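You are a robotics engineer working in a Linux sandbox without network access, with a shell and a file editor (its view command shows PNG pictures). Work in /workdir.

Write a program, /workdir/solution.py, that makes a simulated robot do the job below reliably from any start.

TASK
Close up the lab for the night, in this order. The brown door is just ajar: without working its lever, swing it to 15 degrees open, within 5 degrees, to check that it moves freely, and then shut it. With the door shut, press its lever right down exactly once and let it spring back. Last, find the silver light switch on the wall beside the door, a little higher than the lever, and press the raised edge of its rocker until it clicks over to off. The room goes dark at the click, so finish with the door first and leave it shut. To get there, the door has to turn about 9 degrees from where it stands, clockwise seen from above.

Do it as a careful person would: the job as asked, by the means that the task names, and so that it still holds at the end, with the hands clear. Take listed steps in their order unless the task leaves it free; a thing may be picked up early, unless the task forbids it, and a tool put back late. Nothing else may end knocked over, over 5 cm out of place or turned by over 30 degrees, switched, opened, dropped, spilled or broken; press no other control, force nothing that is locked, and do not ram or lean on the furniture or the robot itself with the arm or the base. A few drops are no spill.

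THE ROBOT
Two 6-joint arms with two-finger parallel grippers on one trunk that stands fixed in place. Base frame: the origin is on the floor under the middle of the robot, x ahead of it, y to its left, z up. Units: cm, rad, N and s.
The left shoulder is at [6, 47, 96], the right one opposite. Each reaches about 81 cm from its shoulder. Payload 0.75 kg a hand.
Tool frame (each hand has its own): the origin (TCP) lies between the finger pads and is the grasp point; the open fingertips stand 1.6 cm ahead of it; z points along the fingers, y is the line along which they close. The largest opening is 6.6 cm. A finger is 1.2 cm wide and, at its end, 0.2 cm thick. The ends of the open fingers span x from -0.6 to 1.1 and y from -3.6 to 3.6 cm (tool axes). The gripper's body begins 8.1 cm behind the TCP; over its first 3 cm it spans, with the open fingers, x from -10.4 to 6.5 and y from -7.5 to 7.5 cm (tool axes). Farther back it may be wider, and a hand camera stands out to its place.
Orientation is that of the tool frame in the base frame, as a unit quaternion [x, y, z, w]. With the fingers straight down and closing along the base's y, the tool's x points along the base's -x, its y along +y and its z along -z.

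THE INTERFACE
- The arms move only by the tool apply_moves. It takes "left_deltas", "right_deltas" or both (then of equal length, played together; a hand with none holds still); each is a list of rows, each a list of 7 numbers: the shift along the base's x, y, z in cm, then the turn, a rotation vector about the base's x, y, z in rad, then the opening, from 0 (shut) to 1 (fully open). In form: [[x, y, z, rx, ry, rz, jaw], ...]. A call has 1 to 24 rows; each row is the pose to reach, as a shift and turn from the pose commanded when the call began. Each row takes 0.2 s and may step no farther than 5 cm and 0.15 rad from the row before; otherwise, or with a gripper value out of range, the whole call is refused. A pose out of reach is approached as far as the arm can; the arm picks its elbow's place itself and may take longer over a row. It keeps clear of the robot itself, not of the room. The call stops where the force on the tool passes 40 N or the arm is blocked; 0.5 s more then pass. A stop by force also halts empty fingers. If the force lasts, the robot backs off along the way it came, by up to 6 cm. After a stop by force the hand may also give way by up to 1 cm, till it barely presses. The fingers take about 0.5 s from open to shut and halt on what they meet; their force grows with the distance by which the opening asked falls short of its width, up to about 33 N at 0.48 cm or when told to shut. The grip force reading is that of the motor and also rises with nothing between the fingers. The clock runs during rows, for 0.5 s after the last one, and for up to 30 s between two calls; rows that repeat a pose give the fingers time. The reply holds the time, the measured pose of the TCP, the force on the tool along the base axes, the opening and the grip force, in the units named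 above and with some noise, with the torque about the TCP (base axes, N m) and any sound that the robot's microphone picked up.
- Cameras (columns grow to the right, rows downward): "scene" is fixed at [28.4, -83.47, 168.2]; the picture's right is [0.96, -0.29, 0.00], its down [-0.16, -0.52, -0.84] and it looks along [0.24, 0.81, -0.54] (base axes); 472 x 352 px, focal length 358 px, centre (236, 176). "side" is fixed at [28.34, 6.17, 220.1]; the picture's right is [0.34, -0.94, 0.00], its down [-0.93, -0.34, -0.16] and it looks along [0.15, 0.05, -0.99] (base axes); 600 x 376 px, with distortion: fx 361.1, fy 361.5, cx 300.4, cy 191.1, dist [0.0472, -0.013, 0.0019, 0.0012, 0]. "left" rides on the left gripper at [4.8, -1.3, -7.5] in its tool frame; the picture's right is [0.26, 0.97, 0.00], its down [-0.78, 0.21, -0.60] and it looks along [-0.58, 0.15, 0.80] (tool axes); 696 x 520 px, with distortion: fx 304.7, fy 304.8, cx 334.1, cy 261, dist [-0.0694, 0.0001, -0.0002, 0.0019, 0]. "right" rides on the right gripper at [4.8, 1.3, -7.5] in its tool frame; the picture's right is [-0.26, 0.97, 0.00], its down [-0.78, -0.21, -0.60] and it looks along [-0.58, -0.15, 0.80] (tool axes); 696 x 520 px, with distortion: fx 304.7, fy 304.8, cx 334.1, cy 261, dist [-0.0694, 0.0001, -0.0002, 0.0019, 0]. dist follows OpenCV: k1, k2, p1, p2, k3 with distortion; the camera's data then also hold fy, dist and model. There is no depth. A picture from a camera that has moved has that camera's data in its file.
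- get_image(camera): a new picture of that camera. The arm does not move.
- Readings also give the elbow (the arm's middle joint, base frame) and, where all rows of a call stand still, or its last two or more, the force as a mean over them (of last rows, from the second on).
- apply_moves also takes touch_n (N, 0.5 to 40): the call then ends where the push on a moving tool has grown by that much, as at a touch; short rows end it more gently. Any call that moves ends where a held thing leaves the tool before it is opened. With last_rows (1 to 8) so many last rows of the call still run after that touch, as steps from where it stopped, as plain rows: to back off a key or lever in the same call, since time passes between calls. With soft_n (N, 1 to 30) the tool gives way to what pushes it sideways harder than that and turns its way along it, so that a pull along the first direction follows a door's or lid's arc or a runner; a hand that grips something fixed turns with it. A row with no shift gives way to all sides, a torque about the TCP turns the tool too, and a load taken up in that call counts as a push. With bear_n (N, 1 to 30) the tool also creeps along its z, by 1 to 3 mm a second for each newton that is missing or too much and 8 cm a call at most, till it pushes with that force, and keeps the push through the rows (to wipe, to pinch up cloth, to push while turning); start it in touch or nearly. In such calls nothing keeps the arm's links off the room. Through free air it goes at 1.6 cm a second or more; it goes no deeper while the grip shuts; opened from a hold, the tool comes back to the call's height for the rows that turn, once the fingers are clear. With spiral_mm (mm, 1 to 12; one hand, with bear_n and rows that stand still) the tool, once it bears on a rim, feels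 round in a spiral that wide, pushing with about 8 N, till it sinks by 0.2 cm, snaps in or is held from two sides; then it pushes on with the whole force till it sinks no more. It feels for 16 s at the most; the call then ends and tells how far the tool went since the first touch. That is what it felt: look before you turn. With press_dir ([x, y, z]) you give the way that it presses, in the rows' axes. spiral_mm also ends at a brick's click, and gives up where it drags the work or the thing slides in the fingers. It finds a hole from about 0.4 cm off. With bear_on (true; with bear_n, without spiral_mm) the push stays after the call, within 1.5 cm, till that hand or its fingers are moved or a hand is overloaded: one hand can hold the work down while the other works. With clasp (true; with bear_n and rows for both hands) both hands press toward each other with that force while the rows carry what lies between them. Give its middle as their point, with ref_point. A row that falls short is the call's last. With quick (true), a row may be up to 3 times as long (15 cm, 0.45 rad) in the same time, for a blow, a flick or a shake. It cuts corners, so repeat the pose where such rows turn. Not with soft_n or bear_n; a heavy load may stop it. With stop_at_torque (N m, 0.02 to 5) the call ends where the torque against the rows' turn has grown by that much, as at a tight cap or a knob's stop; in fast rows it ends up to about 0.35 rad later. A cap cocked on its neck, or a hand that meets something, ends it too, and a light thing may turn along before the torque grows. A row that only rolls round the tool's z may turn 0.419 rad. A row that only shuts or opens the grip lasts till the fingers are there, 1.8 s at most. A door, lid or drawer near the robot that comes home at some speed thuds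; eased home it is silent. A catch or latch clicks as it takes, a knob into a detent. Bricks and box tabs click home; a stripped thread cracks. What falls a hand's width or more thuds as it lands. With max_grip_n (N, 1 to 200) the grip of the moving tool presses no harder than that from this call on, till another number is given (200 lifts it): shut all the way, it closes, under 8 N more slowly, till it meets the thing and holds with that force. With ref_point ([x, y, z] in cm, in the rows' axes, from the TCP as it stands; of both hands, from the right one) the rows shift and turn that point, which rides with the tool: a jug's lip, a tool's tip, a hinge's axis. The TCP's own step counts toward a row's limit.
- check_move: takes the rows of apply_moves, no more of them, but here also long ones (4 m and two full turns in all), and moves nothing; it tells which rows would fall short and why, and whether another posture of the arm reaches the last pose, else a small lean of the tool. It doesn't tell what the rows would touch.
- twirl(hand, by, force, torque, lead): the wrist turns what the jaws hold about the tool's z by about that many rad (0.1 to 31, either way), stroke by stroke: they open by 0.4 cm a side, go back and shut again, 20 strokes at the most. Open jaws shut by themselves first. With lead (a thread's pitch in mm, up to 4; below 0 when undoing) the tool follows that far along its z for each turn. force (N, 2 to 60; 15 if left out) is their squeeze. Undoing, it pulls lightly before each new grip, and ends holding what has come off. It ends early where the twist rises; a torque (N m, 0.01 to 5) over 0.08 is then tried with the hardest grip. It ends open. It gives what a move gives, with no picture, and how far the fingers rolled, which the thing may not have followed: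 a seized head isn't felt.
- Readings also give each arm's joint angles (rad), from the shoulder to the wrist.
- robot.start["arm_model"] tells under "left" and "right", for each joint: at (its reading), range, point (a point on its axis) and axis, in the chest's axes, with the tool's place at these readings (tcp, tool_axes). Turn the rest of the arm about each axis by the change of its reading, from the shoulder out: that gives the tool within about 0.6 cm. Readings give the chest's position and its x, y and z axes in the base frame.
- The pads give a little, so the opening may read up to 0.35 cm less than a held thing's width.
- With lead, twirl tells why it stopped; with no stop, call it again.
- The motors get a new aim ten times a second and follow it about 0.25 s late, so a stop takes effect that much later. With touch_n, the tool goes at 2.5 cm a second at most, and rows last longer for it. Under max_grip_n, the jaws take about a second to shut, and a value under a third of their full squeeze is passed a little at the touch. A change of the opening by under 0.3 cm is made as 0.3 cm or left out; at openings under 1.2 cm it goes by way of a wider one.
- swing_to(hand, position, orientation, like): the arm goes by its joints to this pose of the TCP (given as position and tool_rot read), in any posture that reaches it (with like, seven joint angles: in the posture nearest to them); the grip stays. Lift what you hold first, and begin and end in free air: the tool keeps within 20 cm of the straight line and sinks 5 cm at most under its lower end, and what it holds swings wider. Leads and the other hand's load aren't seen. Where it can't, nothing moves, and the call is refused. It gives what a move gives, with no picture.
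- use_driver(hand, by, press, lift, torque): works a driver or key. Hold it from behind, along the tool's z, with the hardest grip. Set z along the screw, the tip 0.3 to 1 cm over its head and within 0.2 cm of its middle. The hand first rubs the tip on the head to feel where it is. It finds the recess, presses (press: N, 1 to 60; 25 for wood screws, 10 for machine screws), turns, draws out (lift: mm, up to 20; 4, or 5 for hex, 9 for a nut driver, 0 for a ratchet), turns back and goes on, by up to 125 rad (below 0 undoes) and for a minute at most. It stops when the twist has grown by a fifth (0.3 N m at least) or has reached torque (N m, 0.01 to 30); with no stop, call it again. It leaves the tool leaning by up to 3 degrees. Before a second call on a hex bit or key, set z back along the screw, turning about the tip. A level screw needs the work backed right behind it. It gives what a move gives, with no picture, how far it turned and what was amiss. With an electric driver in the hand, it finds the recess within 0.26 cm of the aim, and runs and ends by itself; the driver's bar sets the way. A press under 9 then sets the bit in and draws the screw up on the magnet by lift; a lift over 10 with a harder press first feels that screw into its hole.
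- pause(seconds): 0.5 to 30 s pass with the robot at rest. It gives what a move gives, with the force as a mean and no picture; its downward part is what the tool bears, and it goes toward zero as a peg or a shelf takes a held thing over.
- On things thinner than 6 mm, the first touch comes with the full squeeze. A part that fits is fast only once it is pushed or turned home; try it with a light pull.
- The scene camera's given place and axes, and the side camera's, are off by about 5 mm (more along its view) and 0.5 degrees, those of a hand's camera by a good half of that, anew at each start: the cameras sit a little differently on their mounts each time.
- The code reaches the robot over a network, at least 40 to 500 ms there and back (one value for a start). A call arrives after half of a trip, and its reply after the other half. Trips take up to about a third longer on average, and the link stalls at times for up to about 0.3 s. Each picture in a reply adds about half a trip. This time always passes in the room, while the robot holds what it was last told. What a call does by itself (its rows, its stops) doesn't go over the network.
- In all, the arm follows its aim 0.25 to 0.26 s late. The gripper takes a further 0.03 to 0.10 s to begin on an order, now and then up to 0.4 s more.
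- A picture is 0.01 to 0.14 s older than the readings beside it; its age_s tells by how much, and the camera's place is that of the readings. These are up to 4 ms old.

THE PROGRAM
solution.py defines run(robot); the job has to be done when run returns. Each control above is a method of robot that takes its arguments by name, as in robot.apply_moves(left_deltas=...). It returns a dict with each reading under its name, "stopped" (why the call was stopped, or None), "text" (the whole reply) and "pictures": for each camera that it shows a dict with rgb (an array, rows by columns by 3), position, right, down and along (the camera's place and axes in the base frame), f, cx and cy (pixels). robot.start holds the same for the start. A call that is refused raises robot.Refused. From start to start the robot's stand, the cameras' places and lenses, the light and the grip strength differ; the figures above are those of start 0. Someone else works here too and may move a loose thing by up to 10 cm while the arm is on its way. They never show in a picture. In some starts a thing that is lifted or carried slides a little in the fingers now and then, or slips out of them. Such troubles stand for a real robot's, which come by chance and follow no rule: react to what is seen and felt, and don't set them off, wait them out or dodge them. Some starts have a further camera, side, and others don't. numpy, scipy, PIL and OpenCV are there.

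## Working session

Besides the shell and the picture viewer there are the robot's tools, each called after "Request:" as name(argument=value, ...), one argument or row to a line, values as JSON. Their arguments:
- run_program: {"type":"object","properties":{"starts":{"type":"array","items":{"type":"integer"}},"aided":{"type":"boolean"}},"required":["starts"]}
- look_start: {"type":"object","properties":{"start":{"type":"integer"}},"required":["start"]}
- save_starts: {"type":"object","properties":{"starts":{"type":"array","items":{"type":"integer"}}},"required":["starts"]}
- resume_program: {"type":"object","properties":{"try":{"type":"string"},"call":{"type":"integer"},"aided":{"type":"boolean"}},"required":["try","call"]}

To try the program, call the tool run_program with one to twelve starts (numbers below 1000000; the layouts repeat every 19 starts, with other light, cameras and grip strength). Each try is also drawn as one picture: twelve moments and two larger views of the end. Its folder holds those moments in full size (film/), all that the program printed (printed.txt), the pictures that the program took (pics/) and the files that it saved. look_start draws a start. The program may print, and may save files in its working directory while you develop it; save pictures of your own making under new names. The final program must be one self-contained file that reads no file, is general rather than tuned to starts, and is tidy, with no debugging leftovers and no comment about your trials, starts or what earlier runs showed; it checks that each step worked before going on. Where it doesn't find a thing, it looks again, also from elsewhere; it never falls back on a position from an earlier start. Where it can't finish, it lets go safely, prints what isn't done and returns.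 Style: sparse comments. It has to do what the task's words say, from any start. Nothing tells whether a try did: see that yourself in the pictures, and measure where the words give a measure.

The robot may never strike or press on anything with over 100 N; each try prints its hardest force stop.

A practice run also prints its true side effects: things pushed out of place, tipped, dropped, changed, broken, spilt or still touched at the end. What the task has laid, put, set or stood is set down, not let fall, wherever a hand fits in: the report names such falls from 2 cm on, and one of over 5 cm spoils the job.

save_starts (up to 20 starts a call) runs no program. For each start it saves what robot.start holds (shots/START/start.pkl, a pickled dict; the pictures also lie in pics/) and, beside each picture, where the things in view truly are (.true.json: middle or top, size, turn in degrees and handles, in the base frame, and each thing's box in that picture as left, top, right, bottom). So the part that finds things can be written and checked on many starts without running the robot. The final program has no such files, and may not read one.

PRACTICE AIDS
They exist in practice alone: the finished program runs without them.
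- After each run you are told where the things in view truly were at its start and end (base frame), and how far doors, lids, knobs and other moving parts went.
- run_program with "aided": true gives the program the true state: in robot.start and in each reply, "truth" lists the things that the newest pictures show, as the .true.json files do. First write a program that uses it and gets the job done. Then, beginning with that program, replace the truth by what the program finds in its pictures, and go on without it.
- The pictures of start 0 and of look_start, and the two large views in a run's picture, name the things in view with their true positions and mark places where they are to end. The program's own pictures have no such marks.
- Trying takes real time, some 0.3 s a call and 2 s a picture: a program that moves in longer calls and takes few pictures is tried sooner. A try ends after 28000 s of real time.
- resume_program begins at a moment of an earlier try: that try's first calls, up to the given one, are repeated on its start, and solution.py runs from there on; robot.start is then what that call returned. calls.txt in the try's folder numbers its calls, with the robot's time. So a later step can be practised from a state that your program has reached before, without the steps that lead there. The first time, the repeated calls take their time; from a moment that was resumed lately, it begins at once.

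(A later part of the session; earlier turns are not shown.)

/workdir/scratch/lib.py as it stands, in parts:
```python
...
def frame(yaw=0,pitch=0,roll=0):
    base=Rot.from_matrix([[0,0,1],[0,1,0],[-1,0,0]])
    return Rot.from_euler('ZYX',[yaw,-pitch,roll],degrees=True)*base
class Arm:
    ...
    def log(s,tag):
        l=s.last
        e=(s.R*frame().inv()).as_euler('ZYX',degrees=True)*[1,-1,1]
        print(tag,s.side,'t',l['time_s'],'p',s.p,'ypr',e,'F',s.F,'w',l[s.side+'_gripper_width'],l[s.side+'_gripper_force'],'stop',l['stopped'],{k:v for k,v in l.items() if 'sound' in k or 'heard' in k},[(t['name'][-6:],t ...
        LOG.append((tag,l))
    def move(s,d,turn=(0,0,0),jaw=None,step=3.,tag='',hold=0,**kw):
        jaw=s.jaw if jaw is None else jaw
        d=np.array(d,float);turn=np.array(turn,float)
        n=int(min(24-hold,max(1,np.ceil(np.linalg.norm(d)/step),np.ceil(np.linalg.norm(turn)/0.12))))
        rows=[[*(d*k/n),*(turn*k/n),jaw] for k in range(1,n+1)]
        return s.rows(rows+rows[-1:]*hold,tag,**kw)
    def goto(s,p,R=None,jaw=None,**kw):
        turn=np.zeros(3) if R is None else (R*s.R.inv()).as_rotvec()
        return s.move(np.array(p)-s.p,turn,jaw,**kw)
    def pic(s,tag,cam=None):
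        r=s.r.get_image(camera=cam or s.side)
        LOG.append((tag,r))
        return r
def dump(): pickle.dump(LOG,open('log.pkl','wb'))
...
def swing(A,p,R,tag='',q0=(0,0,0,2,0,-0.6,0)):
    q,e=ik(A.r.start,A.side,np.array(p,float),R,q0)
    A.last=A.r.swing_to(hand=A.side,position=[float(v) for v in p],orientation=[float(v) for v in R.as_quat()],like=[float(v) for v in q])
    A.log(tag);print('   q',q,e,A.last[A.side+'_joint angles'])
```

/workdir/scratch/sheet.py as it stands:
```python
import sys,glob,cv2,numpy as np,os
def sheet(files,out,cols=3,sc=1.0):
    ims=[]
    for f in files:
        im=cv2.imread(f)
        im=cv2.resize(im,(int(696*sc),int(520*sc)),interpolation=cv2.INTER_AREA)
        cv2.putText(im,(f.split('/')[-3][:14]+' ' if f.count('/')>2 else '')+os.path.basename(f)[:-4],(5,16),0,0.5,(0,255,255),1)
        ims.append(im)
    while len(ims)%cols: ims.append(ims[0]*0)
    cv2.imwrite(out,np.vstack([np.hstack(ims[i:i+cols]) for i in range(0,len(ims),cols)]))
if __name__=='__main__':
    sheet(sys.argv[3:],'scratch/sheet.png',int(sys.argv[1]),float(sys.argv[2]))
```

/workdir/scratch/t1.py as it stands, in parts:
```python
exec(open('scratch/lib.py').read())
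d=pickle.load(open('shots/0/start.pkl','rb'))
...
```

View /workdir/scratch/s1.png

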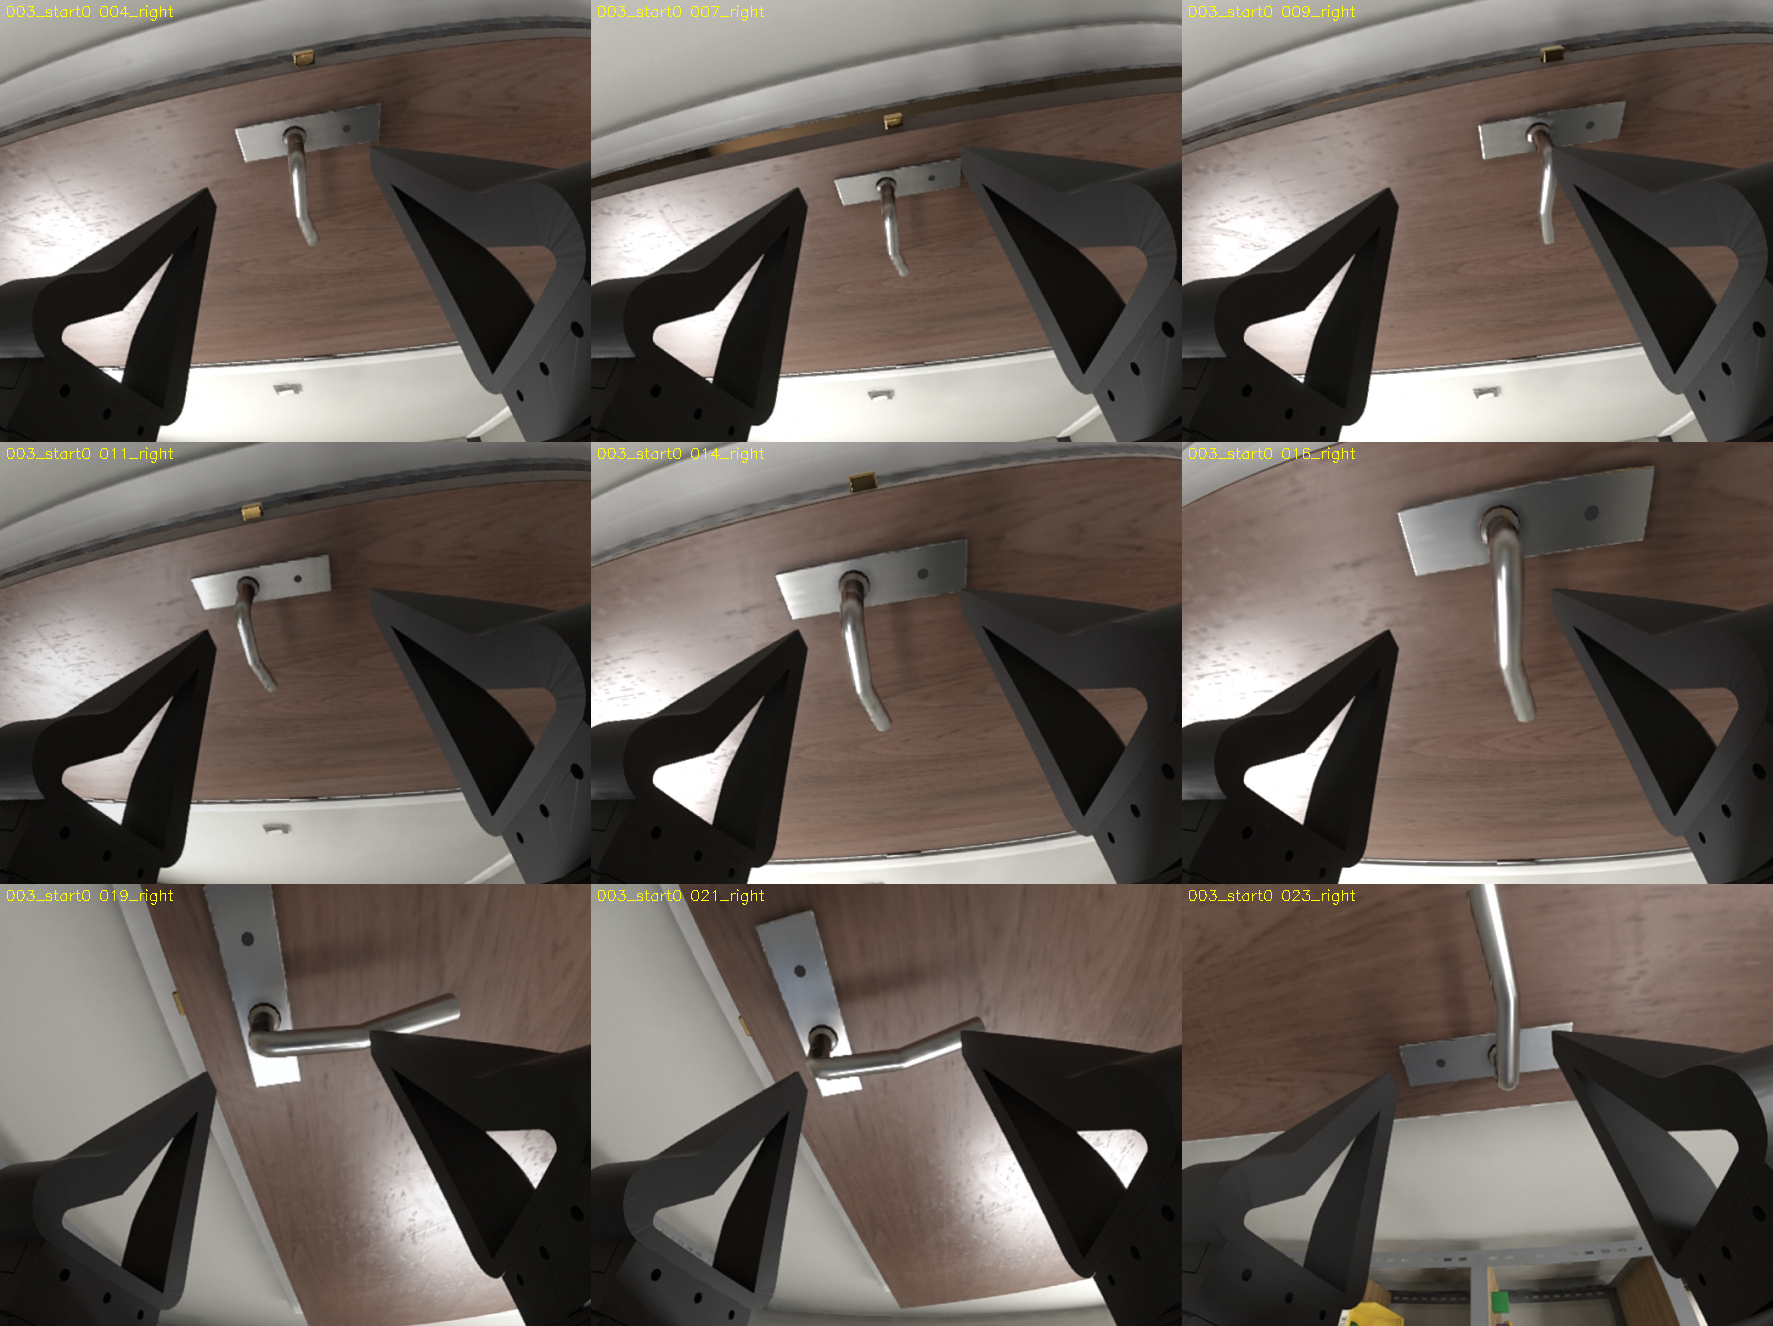

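View /workdir/scratch/sheet.png

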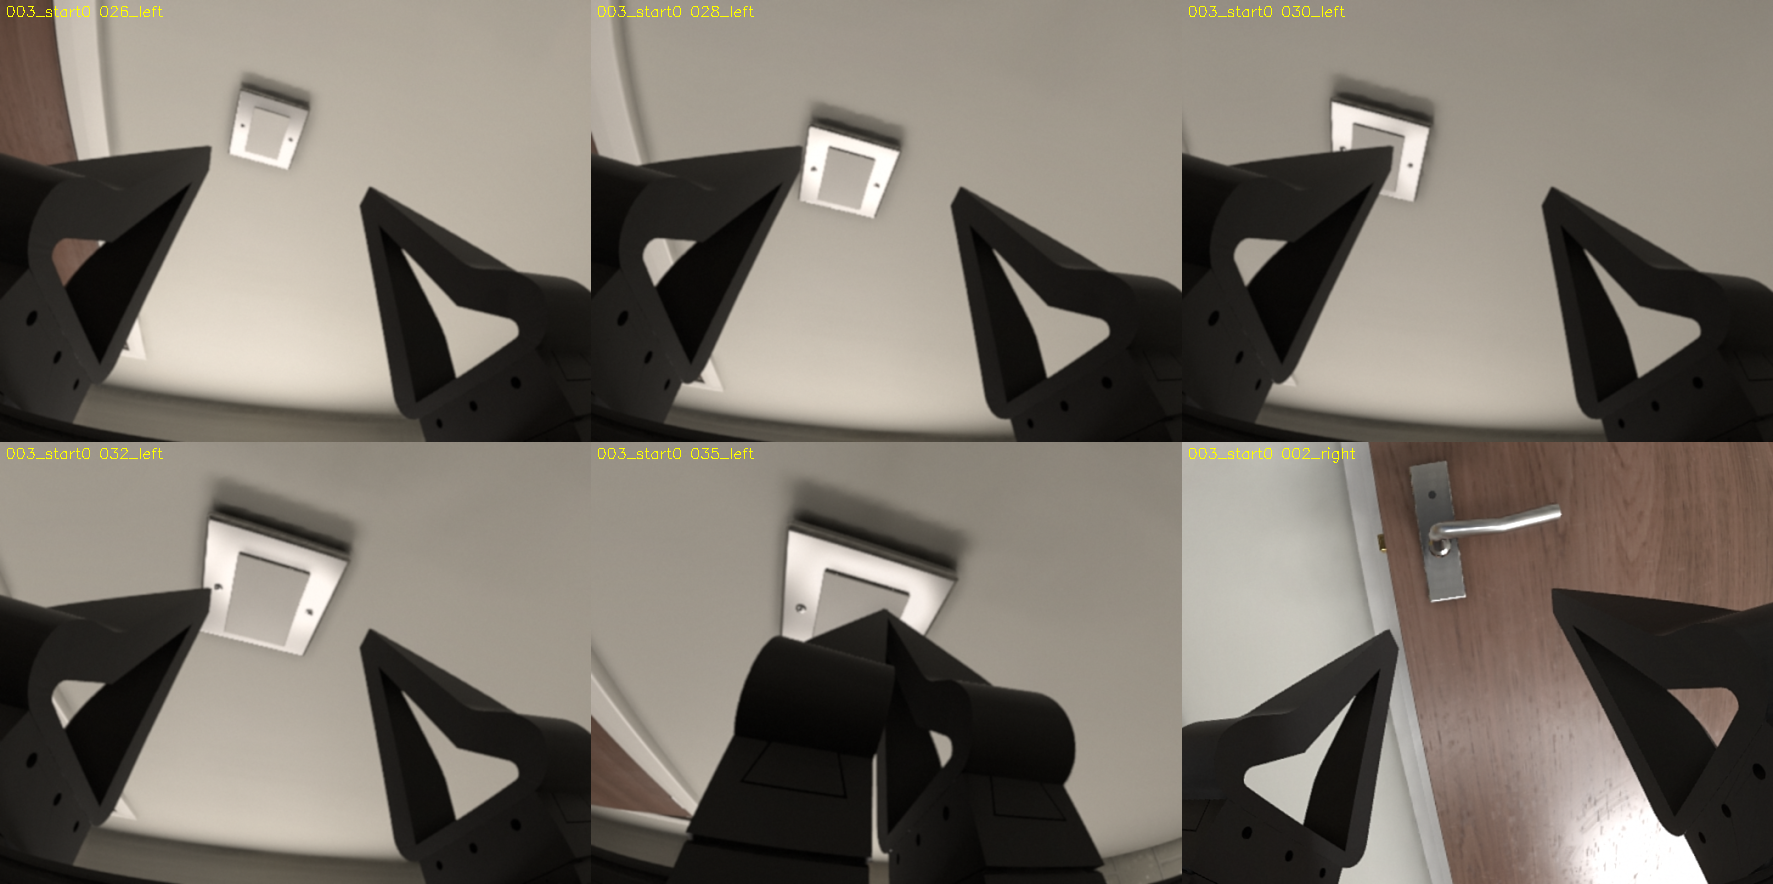

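```bash
cd /workdir; cat > scratch/crop.py <<'E'
import cv2,numpy as np,sys
def crop(f,x0,y0,w,h,z):
    im=cv2.imread(f) if isinstance(f,str) else f
    c=cv2.resize(im[y0:y0+h,x0:x0+w],None,fx=z,fy=z,interpolation=cv2.INTER_CUBIC)
    for x in range((x0//20+1)*20,x0+w,20):
        X=int((x-x0+.5)*z);cv2.line(c,(X,0),(X,8),(0,255,255));cv2.putText(c,str(x),(X-12,20),0,0.35,(0,255,255))
    for y in range((y0//20+1)*20,y0+h,20):
        Y=int((y-y0+.5)*z);cv2.line(c,(0,Y),(8,Y),(0,255,255));cv2.putText(c,str(y),(10,Y+4),0,0.35,(0,255,255))
    return c
if __name__=='__main__':
    p='runs/003_start0/pics/'
    a=crop(p+'016_right.png',240,10,330,330,3);b=crop(p+'019_right.png',220,0,330,330,3)
    cv2.imwrite('scratch/c.png',np.hstack([a,b]))
    a=crop(p+'032_left.png',220,40,220,220,4);b=crop(p+'028_left.png',200,90,220,220,4)
    cv2.imwrite('scratch/c2.png',np.hstack([a,b]))
E
python3 scratch/crop.py
```

```text
(no output)
```

View /workdir/scratch/c.png

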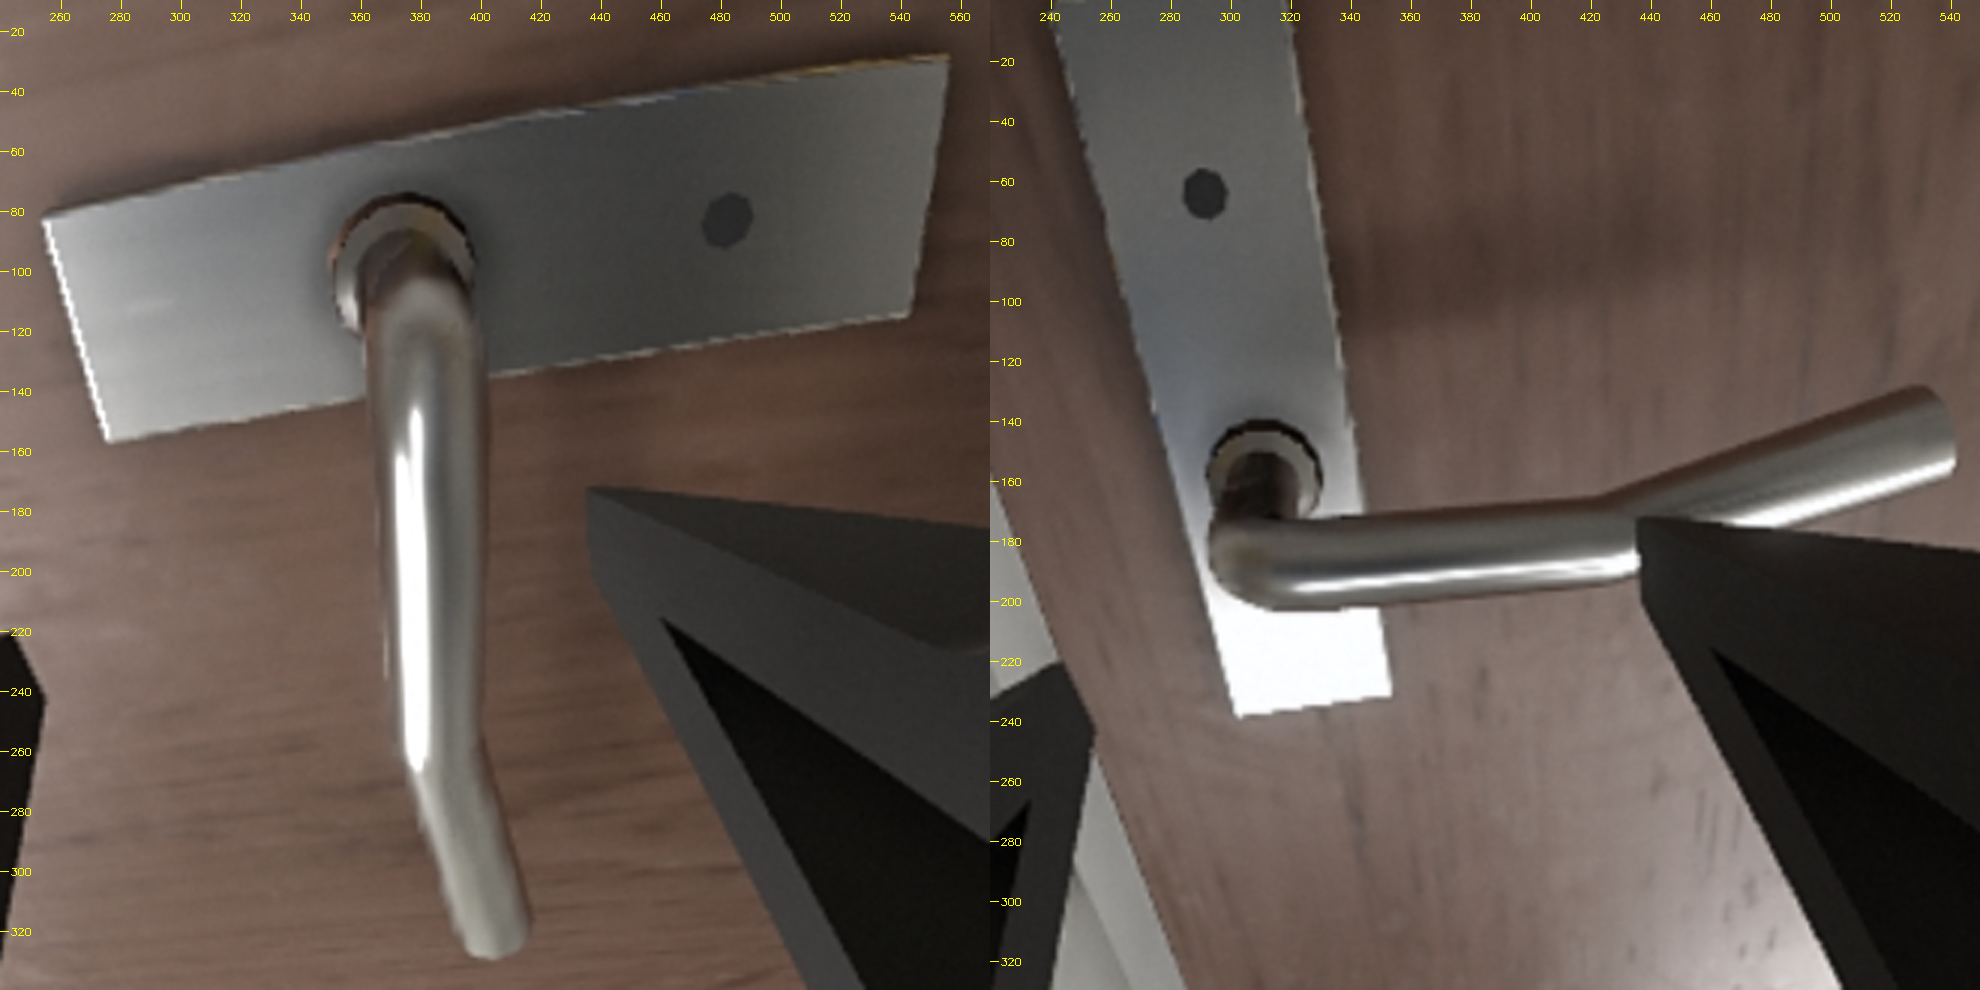

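View /workdir/scratch/c2.png

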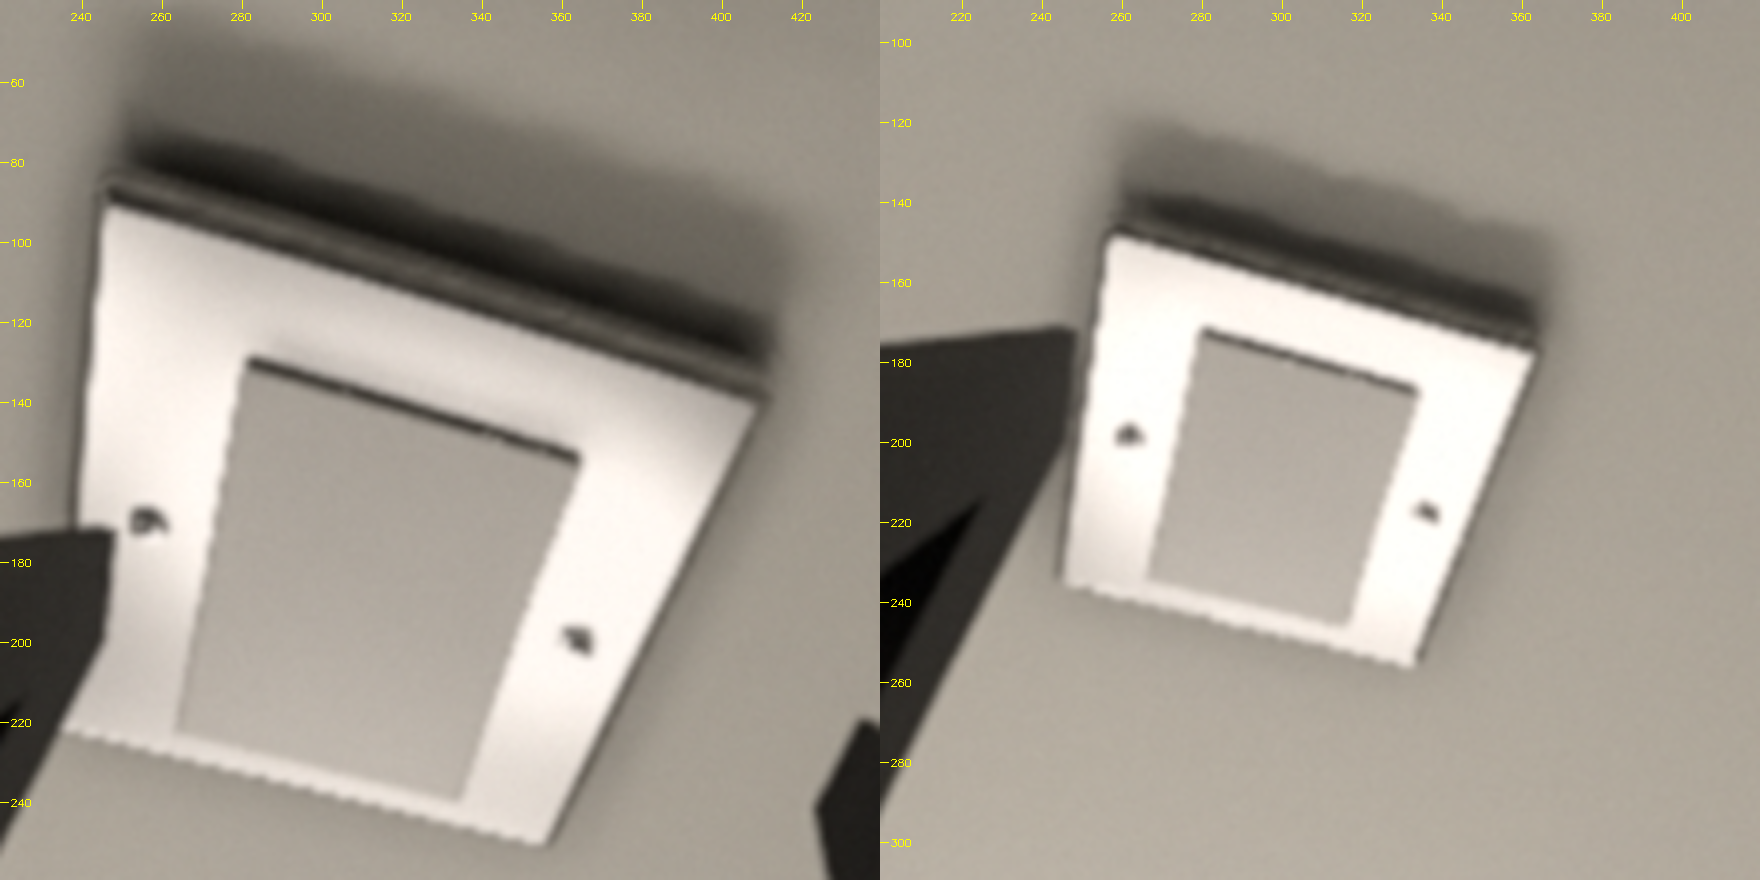

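```bash
cd /workdir; cat > scratch/ba.py <<'E'
import json,cv2,numpy as np
from scipy.spatial.transform import Rotation as Rot
from scipy.optimize import least_squares
np.set_printoptions(precision=2,suppress=True,linewidth=160)
def t(i,j,**k): return {n:((np.array(v)+.5-[591*i,442*j])/0.85-.5) for n,v in k.items()}
O={'004':t(0,0,te=(236,129),th=(246,162),be=(381,103),bh=(379,142),key=(346.5,128.5),kink=(302,215),tip=(312,242),latch=(303,58)),
'007':t(1,0,te=(835,179),th=(843,206),key=(931.5,178),kink=(893,255),tip=(905,273),latch=(893,121)),
'009':t(2,0,te=(1479,125),th=(1484,160),be=(1625,101),bh=(1620,137),key=(1590,125),kink=(1545,215),tip=(1549,241),latch=(1552,53)),
'011':t(0,1,te=(192,578),th=(205,610),be=(329,555),bh=(330,590),key=(297.5,579),kink=(253,662),tip=(273,688),latch=(252,512)),
'014':t(1,1,te=(776,575),th=(793,619),be=(968,540),bh=(966,587),key=(923,574),kink=(862,694),tip=(883,725),latch=(862,482)),
'016':dict(te=(254,82.5),th=(275.5,157),be=(556,27),bh=(542.5,115),key=(482,83),kink=(387,262),tip=(405,322)),
'019':dict(te=(302,238.5),th=(353.5,231),key=(291.3,64),kink=(428,180),tip=(535,143)),
'021':t(1,2,be=(756,925),bh=(812,910),te=(823,1097),th=(862,1088),key=(800,971),kink=(903,1054),latch=(744,1026)),
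'023':t(2,2,bh=(1399,1046),be=(1410,1087),th=(1573,1022),key=(1441,1063),kink=(1507,997)),
'002':t(2,1,be=(1409,465),bh=(1447,461),te=(1432,602),th=(1466,597),key=(1432,494.5),kink=(1505,525),tip=(1559,511),latch=(1383,542))}
C={k:json.load(open(f'runs/003_start0/pics/{k}_right.json')) for k in O}
def proj(c,P,dp,dr):
    R=Rot.from_rotvec(dr).as_matrix()@np.array([c['right'],c['down'],c['along']]).T
    X=(P-c['position']-dp)@R
    K=np.array([[c['f'],0,c['cx']],[0,c['fy'],c['cy']],[0,0,1]])
    return cv2.projectPoints(X.reshape(-1,3),np.zeros(3),np.zeros(3),K,np.array(c['dist'],float))[0][:,0]
D=Rot.from_euler('z',-6,degrees=True).as_matrix();P0=np.array([67.7,-47.4,102.])
def model(m):
    x,y0,y1,z0,z1,kz=m[:6]
    return dict(te=[x,y0,z1],th=[x,y1,z1],be=[x,y0,z0],bh=[x,y1,z0],key=[x,(y0+y1)/2,kz],kink=m[6:9],tip=m[9:12],latch=m[12:15])
def f(v):
    M=model(v[:15]);r=[]
    for i,(k,o) in enumerate(O.items()):
        e=v[15+6*i:21+6*i]
        P=np.array([M[n] for n in o])@D.T+P0
        r.append((proj(C[k],P,e[:3],e[3:])-np.array(list(o.values()))).ravel()*np.repeat([0.4 if n in('kink','tip','latch') else 1 for n in o],2))
        r.append(e[:3]/0.5);r.append(e[3:]/0.07)
    r.append([(v[1]+v[2])/0.05,(v[0]+0.3)/.2])
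    return np.concatenate(r)
v=np.r_[0,-2,2,-9,6,-5,-5,7,0,-4,12,0,2,-7,0,np.zeros(6*len(O))]
s=least_squares(f,v);v=s.x
print(s.cost,{k:np.array(a) for k,a in model(v[:15]).items()})
for i,k in enumerate(O):
    e=v[15+6*i:21+6*i];c=C[k]
    Rc=np.array([c['right'],c['down'],c['along']]).T
    tc=np.array([[-.26,.97,0],[-.78,-.21,-.6],[-.58,-.15,.8]])@-np.array([4.8,1.3,-7.5])
    off=Rc@tc
    print(k,e[:3],np.degrees(e[3:]),'tcp err',e[:3]+Rot.from_rotvec(e[3:]).apply(off)-off)
E
python3 scratch/ba.py
```

```text
47.493400937358686 {'te': array([-0.06, -2.02,  5.44]), 'th': array([-0.06,  2.01,  5.44]), 'be': array([-0.06, -2.02, -9.35]), 'bh': array([-0.06,  2.01, -9.35]), 'key': array([-0.06, -0.01, -5.93]), 'kink': array([-5.97,  6.01, -0.05]), 'tip': array([-5.17, 11.53, -0.82]), 'latch': array([ 1.91, -6.83, -2.43])}
004 [ 0.11  0.39 -0.12] [-4.44 -1.63  2.38] tcp err [-0.13  0.79 -0.3 ]
007 [0.2  0.49 0.07] [-4.7  -0.89  2.42] tcp err [-0.03  0.89 -0.23]
009 [-0.02  0.39 -0.17] [-4.55 -1.37  1.98] tcp err [-0.22  0.73 -0.39]
011 [-0.04  0.25  0.28] [-4.43 -0.96  2.62] tcp err [-0.29  0.69  0.02]
014 [0.19 0.07 0.22] [-4.46 -1.25  3.47] tcp err [-0.08  0.61  0.06]
016 [-0.1   0.46  0.36] [-4.62 -0.96  1.99] tcp err [-0.26  0.84  0.15]
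019 [-0.36  0.15 -0.08] [-4.37  0.09  2.26] tcp err [-0.28  0.8   0.06]
021 [-0.81 -0.19  0.19] [-4.08  0.72  3.5 ] tcp err [-0.65  0.61  0.22]
023 [-0.46  0.48 -0.29] [-4.16  0.19  3.38] tcp err [-0.14  0.79  0.08]
002 [-0.   -0.31 -0.45] [-4.82 -1.    2.79] tcp err [ 0.03  0.21 -0.2 ]
```

```bash
cd /workdir; python3 - <<'E'
s=open('scratch/lib.py').read()
s=s.replace("{k:v for k,v in l.items() if 'sound' in k or 'heard' in k}","{k:v for k,v in l.items() if not k.startswith(('left','right','chest','time','stopped','text','truth','pictures'))}")
open('scratch/lib.py','w').write(s)
E
cat > scratch/e3.py <<'E'
def run(robot):
    T={t['name']:t for t in robot.start['truth']}
    P0=np.array(T['door lever']['pivot']);H=np.array(T['door']['pivot']);S=np.array(T['light switch rocker']['pivot'])
    R=Arm(robot,'right');L=Arm(robot,'left')
    err=np.array([-.2,.75,-.1]);E=Rot.from_rotvec([-4.4,-1,2.5],degrees=True)
    def dp(a,v):
        return H+Rot.from_euler('z',-a,degrees=True).apply(np.array(v)+[0.42,-71.95,2])-err
    def ro(a,roll=-90): return E.inv()*frame(-a,0,roll)
    swing(R,dp(6,[-19,0,0]),ro(6),tag='r1')
    R.goto(dp(6,[-13,2,0]),ro(6),tag='a1')
    R.goto(dp(6,[-9,2,0]),ro(6),tag='a2')
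    R.goto(dp(6,[-5.9,2,0]),ro(6),tag='a3');R.pic('a3')
    R.move([0,0,0],jaw=0,hold=3,tag='grip');R.pic('grip')
    for a in(9,12,15):
        R.move(dp(a,[-5.9,2,0])-dp(a-3,[-5.9,2,0]),[0,0,np.radians(-3)],step=0.5,tag='pull')
    R.pic('pulled')
    R.move([0,0,0],jaw=1,hold=3,tag='open')
    R.goto(dp(15,[-13,2,0]),ro(15),tag='back');R.pic('back')
    R.last=robot.pause(seconds=2);R.log('pause')
    R.goto(dp(15,[-12,2,10]),ro(15),jaw=0.05,tag='up')
    R.goto(dp(15,[-3,2,10]),ro(15),tag='near');R.pic('near')
    for a in (12,8,4,2,1,0.5,0,-0.5,-1):
        R.goto(dp(a,[-1.6,2,10]),ro(a),step=0.5,tag='push%g'%a)
    R.pic('shut')
    R.goto(dp(0,[-14,2,10]),ro(0),tag='back',jaw=1);R.pic('back')
    R.goto(dp(0,[-16,2,0]),ro(0),tag='down',jaw=1);R.pic('down')
    R.goto(dp(0,[-11,9,-0.5]),ro(0),tag='b1')
    R.goto(dp(0,[-5.2,9,-0.5]),ro(0),tag='b2');R.pic('b2')
    for k in range(12):
        R.move([0.05,-0.25 if k>2 else 0,-1],step=0.5,tag='press')
    R.pic('pressed')
    R.move([0,2,11],step=1,tag='rise');R.pic('rise')
    R.move([-10,0,0],tag='back')
    swing(L,S+[-20,0,-2],frame(0,10,0),tag='l1')
    L.goto(S+[-10,0,-2],frame(0,10,0),jaw=0.05,tag='l2')
    L.goto(S+[-4,0,-2.3],frame(0,10,0),tag='l3');L.pic('l3')
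    for k in range(6):
        L.move([0.6,0,0],step=0.3,tag='sw')
    L.pic('sw')
    L.move([-10,0,0],tag='back');L.pic('dark');L.pic('dark','scene')
    dump()
E
cat scratch/lib.py scratch/e3.py > solution.py
```

```text
(no output)
```

Request:
run_program(
  starts=[0],
  aided=true,
)

```text
start 0: the program crashed; ended at 67 s after 52 calls; force stops 5, the hardest at 51 N; side effects: none; picture: runs/004_start0/film.png
truly, at the start (base frame, cm): door middle [73.1, -15.0, 99.9], turned to 6.0 degrees (shut 0.0, open 100.0); door lever middle [70.1, -43.7, 102.1], turned to -0.0 degrees (shut 0.0, open 40.0); light switch rocker middle [73.4, 50.0, 119.3], turned to 7.0 degrees (shut -7.0, open 7.0)
truly, at the end (base frame, cm): door middle [77.1, -15.0, 99.9], turned to 0.1 degrees (shut 0.0, open 100.0); door lever middle [77.0, -43.9, 102.1], turned to -0.0 degrees (shut 0.0, open 40.0); light switch rocker middle [73.4, 50.0, 119.3], turned to 7.0 degrees (shut -7.0, open 7.0)
truly, parts that move: door turns from 0 (shut) to 100 (open) degrees: 6 at the start, -0 to 14.5 on the way, 0.1 at the end; door lever turns from 0 (shut) to 40 (open) degrees: -0 at the start, -0 to 40 on the way, -0 at the end; light switch rocker turns from -7 (shut) to 7 (open) degrees: 7 at the start, 7 to 7 on the way, 7 at the end
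e {'stops so far': '5, the hardest at 51 N'} [('door', -0.0), (' lever', 23.7), ('rocker', 7.0)]
press right t 57.3 p [ 70.87 -40.03  94.5 ] ypr [ -2.    -0.24 -86.16] F [-5.9  0.6  9.8] w 6.6 0.0 stop None {'stops so far': '5, the hardest at 51 N'} [('door', -0.0), (' lever', 31.0), ('rocker', 7.0)]
press right t 58.6 p [ 70.9  -40.24  93.44] ypr [ -1.83  -0.29 -86.22] F [-8.2  1.4  9.9] w 6.6 0.3 stop None {'stops so far': '5, the hardest at 51 N'} [('door', -0.0), (' lever', 37.3), ('rocker', 7.0)]
press right t 59.8 p [ 70.9  -40.25  92.82] ypr [ -1.55   0.12 -86.5 ] F [-13.8   1.2  10.7] w 6.6 0.4 stop None {'stops so far': '5, the hardest at 51 N'} [('door', -0.0), (' lever', 40.0), ('rocker', 7.0)]
press right t 61.0 p [ 71.02 -40.08  92.57] ypr [ -1.12   1.06 -86.95] F [-14.8   2.2  14.6] w 6.6 0.4 stop None {'stops so far': '5, the hardest at 51 N'} [('door', -0.0), (' lever', 40.0), ('rocker', 7.0)]
press right t 62.2 p [ 71.13 -39.96  92.44] ypr [ -0.79   1.99 -87.29] F [-14.2   4.4  19.2] w 6.6 0.4 stop None {'stops so far': '5, the hardest at 51 N'} [('door', -0.0), (' lever', 40.0), ('rocker', 7.0)]
rise right t 65.4 p [ 71.05 -39.34  97.93] ypr [ -2.25  -3.22 -86.45] F [-3.2  0.  -8.8] w 6.6 0.0 stop None {'stops so far': '5, the hardest at 51 N'} [('door', -0.0), (' lever', 6.8), ('rocker', 7.0)]
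back right t 66.9 p [ 61.57 -39.52  99.07] ypr [ -2.44  -2.49 -86.38] F [15.4  2.  -7.3] w 6.59 0.2 stop None {'heard': 'thud', 'stops so far': '5, the hardest at 51 N'} [('door', 0.1), (' lever', -0.0), ('rocker', 7.0)]
Traceback (most recent call last):
  File "solution.py", line 98, in run
    swing(L,S+[-20,0,-2],frame(0,10,0),tag='l1')
    ~~~~~^^^^^^^^^^^^^^^^^^^^^^^^^^^^^^^^^^^^^^^
  File "solution.py", line 63, in swing
    A.last=A.r.swing_to(hand=A.side,position=[float(v) for v in p],orientation=[float(v) for v in R.as_quat()],like=[float(v) for v in q])
           ~~~~~~~~~~~~^^^^^^^^^^^^^^^^^^^^^^^^^^^^^^^^^^^^^^^^^^^^^^^^^^^^^^^^^^^^^^^^^^^^^^^^^^^^^^^^^^^^^^^^^^^^^^^^^^^^^^^^^^^^^^^^^^^
Refused: it found no way there; nothing moved
```

```bash
cd /workdir; cut -c1-330 runs/004_start0/printed.txt | sed "s/'stops so far': '[^']*'//; s/, ('rocker', 7.0)//" | head -42; python3 scratch/sheet.py 3 0.85 $(ls runs/004_start0/pics/*right.png | tail -n +2)
```

```text
r1 right t 4.0 p [ 49.09 -46.21 102.07] ypr [ -8.3   -2.05 -85.55] F [2.3 0.  8.1] w 6.6 0.1 stop None {} [('door', 6.0), (' lever', -0.0)]
   q [ 0.16 -0.03  0.    2.5   0.39 -0.91 -1.74] 4.71979299199762e-14 [0.157, -0.035, 0.0, 2.503, 0.391, -0.899, -1.735]
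a1 right t 5.1 p [ 54.67 -44.95 101.47] ypr [ -8.54  -1.89 -86.23] F [-12.5  -3.    1.9] w 6.6 0.1 stop None {} [('door', 6.0), (' lever', -0.0)]
a2 right t 6.1 p [ 59.15 -44.97 102.04] ypr [ -8.49  -1.65 -85.58] F [-14.1  -1.    0.5] w 6.6 0.0 stop None {} [('door', 6.0), (' lever', -0.0)]
a3 right t 7.1 p [ 62.28 -45.58 102.04] ypr [ -8.49  -1.76 -85.71] F [-15.1  -1.1   1.8] w 6.6 0.0 stop None {} [('door', 6.0), (' lever', -0.0)]
grip right t 9.1 p [ 62.4  -45.54 101.7 ] ypr [ -8.3   -2.07 -85.32] F [-8.2 -0.4  2.1] w 1.31 32.9 stop None {} [('door', 6.0), (' lever', 1.9)]
pull right t 11.6 p [ 59.36 -44.93 101.6 ] ypr [-11.37  -1.6  -86.07] F [13.1  0.2 -0.4] w 1.31 33.1 stop None {} [('door', 8.5), (' lever', 3.0)]
pull right t 13.9 p [ 55.89 -43.98 101.56] ypr [-14.59  -1.95 -86.03] F [14.3  2.8  0.4] w 1.3 32.8 stop None {} [('door', 11.5), (' lever', 3.0)]
pull right t 16.1 p [ 52.35 -42.85 101.57] ypr [-17.27  -1.9  -86.29] F [14.2  3.7  0.4] w 1.3 33.0 stop None {} [('door', 14.5), (' lever', 3.0)]
open right t 18.0 p [ 52.22 -42.74 101.44] ypr [-17.21  -1.91 -86.58] F [12.5  3.4 -4.5] w 6.6 0.0 stop None {} [('door', 14.5), (' lever', -0.0)]
back right t 19.2 p [ 44.89 -40.84 102.43] ypr [-17.61  -2.02 -86.31] F [12.9  4.9 -5.9] w 6.6 0.1 stop None {} [('door', 14.5), (' lever', -0.0)]
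pause right t 22.0 p [ 44.68 -40.85 102.43] ypr [-17.61  -2.02 -86.31] F [11.1  5.5 -7.2] w 6.6 0.0 stop None {} [('door', 14.5), (' lever', -0.0)]
up right t 23.4 p [ 45.68 -40.96 111.4 ] ypr [-17.71  -2.56 -86.63] F [  0.6   1.8 -10.2] w 0.28 0.1 stop None {} [('door', 14.5), (' lever', -0.0)]
near right t 24.8 p [ 54.03 -43.72 113.03] ypr [-17.32  -1.46 -85.01] F [-13.3  -3.   -2.7] w 0.28 0.1 stop None {} [('door', 14.5), (' lever', -0.0)]
push12 right t 27.7 p [ 59.33 -44.6  112.09] ypr [-14.42  -2.03 -85.86] F [-14.8  -1.5  -2.4] w 0.28 0.0 stop None {} [('door', 12.0), (' lever', -0.0)]
push8 right t 30.4 p [ 64.18 -45.61 111.93] ypr [-10.61  -1.79 -85.56] F [-16.2   0.3  -1.2] w 0.28 0.0 stop None {} [('door', 7.9), (' lever', -0.0)]
push4 right t 32.9 p [ 68.93 -46.19 112.09] ypr [ -6.3   -1.79 -85.56] F [-18.4   2.1  -2.2] w 0.28 0.1 stop None {} [('door', 4.0), (' lever', -0.0)]
push2 right t 34.6 p [ 71.45 -46.34 111.96] ypr [ -4.31  -1.2  -85.57] F [-18.6   1.2  -2.4] w 0.28 0.0 stop None {} [('door', 1.9), (' lever', -0.0)]
push1 right t 36.0 p [ 72.32 -46.48 112.07] ypr [ -3.38  -1.51 -85.57] F [ 5.  -0.6  2.2] w 0.28 0.1 stop stopped in row 3 (right hand): the force on the tool passed its limit at 40 N (the readings are from after the stop); the commanded pose is now the measured one {} [('door', 1.3), (' l
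push0.5 right t 37.2 p [ 72.5  -46.49 112.08] ypr [ -3.26  -1.62 -85.57] F [ 3.9 -1.4  1.2] w 0.28 0.3 stop stopped in row 2 (right hand): the force on the tool passed its limit at 40 N (the readings are from after the stop); the commanded pose is now the measured one {} [('door', 1.1), ('
push0 right t 38.4 p [ 72.73 -46.52 112.08] ypr [ -2.86  -1.77 -85.63] F [ 9.9 -2.7  2.8] w 0.3 1.0 stop stopped in row 3 (right hand): the force on the tool passed its limit at 40 N (the readings are from after the stop); the commanded pose is now the measured one {} [('door', 1.0), (' le
push-0.5 right t 39.6 p [ 73.01 -46.52 112.  ] ypr [ -2.38  -2.21 -85.74] F [13.3 -1.7  3.3] w 0.28 0.1 stop stopped in row 4 (right hand): the force on the tool passed its limit at 43 N (the readings are from after the stop); the commanded pose is now the measured one {'heard': 'click', }
push-1 right t 41.4 p [ 74.   -46.47 112.45] ypr [ -1.63  -1.25 -86.87] F [-17.8   0.1  -0.3] w 0.28 0.1 stop stopped in row 5 (right hand): the force on the tool passed its limit at 51 N (the readings are from after the stop); the commanded pose is now the measured one {'heard': 'thud', }
back right t 43.1 p [ 61.84 -46.55 111.73] ypr [ -2.77  -2.09 -84.31] F [17.5 -1.1 -0.4] w 6.59 0.0 stop None {} [('door', -0.0), (' lever', -0.0)]
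down right t 44.7 p [ 58.71 -46.38 104.22] ypr [ -2.     1.18 -85.51] F [3.  1.7 6.6] w 6.59 0.1 stop None {} [('door', -0.0), (' lever', -0.0)]
b1 right t 46.3 p [ 63.99 -39.83 100.83] ypr [ -2.69  -1.71 -85.57] F [-14.5  -3.7   1.9] w 6.59 0.1 stop None {} [('door', -0.0), (' lever', -0.0)]
b2 right t 47.5 p [ 70.17 -39.11 101.5 ] ypr [ -2.42  -1.18 -85.61] F [-17.1  -3.    1.4] w 6.59 0.0 stop None {} [('door', -0.0), (' lever', -0.0)]
press right t 48.8 p [ 70.43 -39.17 100.5 ] ypr [ -2.35  -1.47 -85.67] F [-13.6  -1.4   4.7] w 6.59 0.1 stop None {} [('door', -0.0), (' lever', -0.0)]
press right t 50.1 p [ 70.54 -39.18  99.65] ypr [ -2.47  -1.24 -85.56] F [-9.1 -1.7  4.9] w 6.59 0.0 stop None {} [('door', -0.0), (' lever', -0.0)]
press right t 51.3 p [ 70.62 -39.19  98.99] ypr [ -2.49  -0.79 -85.55] F [-1.6  0.2  6.2] w 6.6 0.1 stop None {} [('door', 0.0), (' lever', -0.0)]
press right t 52.5 p [ 70.67 -39.18  98.27] ypr [ -2.27  -0.54 -85.77] F [-3.   1.5  7.4] w 6.6 0.4 stop None {} [('door', -0.0), (' lever', 4.8)]
press right t 53.7 p [ 70.74 -39.26  97.28] ypr [ -2.05  -0.53 -86.  ] F [-6.   1.1  7.2] w 6.6 0.3 stop None {} [('door', -0.0), (' lever', 11.6)]
press right t 54.9 p [ 70.81 -39.39  96.47] ypr [ -1.94  -0.18 -85.99] F [-1.   2.2  7.6] w 6.6 0.5 stop None {} [('door', -0.0), (' lever', 17.2)]
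press right t 56.1 p [ 70.84 -39.63  95.54] ypr [ -1.83  -0.18 -86.1 ] F [-0.4  2.2  8. ] w 6.6 0.6 stop None {} [('door', -0.0), (' lever', 23.7)]
press right t 57.3 p [ 70.87 -40.03  94.5 ] ypr [ -2.    -0.24 -86.16] F [-5.9  0.6  9.8] w 6.6 0.0 stop None {} [('door', -0.0), (' lever', 31.0)]
press right t 58.6 p [ 70.9  -40.24  93.44] ypr [ -1.83  -0.29 -86.22] F [-8.2  1.4  9.9] w 6.6 0.3 stop None {} [('door', -0.0), (' lever', 37.3)]
press right t 59.8 p [ 70.9  -40.25  92.82] ypr [ -1.55   0.12 -86.5 ] F [-13.8   1.2  10.7] w 6.6 0.4 stop None {} [('door', -0.0), (' lever', 40.0)]
press right t 61.0 p [ 71.02 -40.08  92.57] ypr [ -1.12   1.06 -86.95] F [-14.8   2.2  14.6] w 6.6 0.4 stop None {} [('door', -0.0), (' lever', 40.0)]
press right t 62.2 p [ 71.13 -39.96  92.44] ypr [ -0.79   1.99 -87.29] F [-14.2   4.4  19.2] w 6.6 0.4 stop None {} [('door', -0.0), (' lever', 40.0)]
rise right t 65.4 p [ 71.05 -39.34  97.93] ypr [ -2.25  -3.22 -86.45] F [-3.2  0.  -8.8] w 6.6 0.0 stop None {} [('door', -0.0), (' lever', 6.8)]
back right t 66.9 p [ 61.57 -39.52  99.07] ypr [ -2.44  -2.49 -86.38] F [15.4  2.  -7.3] w 6.59 0.2 stop None {'heard': 'thud', } [('door', 0.1), (' lever', -0.0)]
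Traceback (most recent call last):
```

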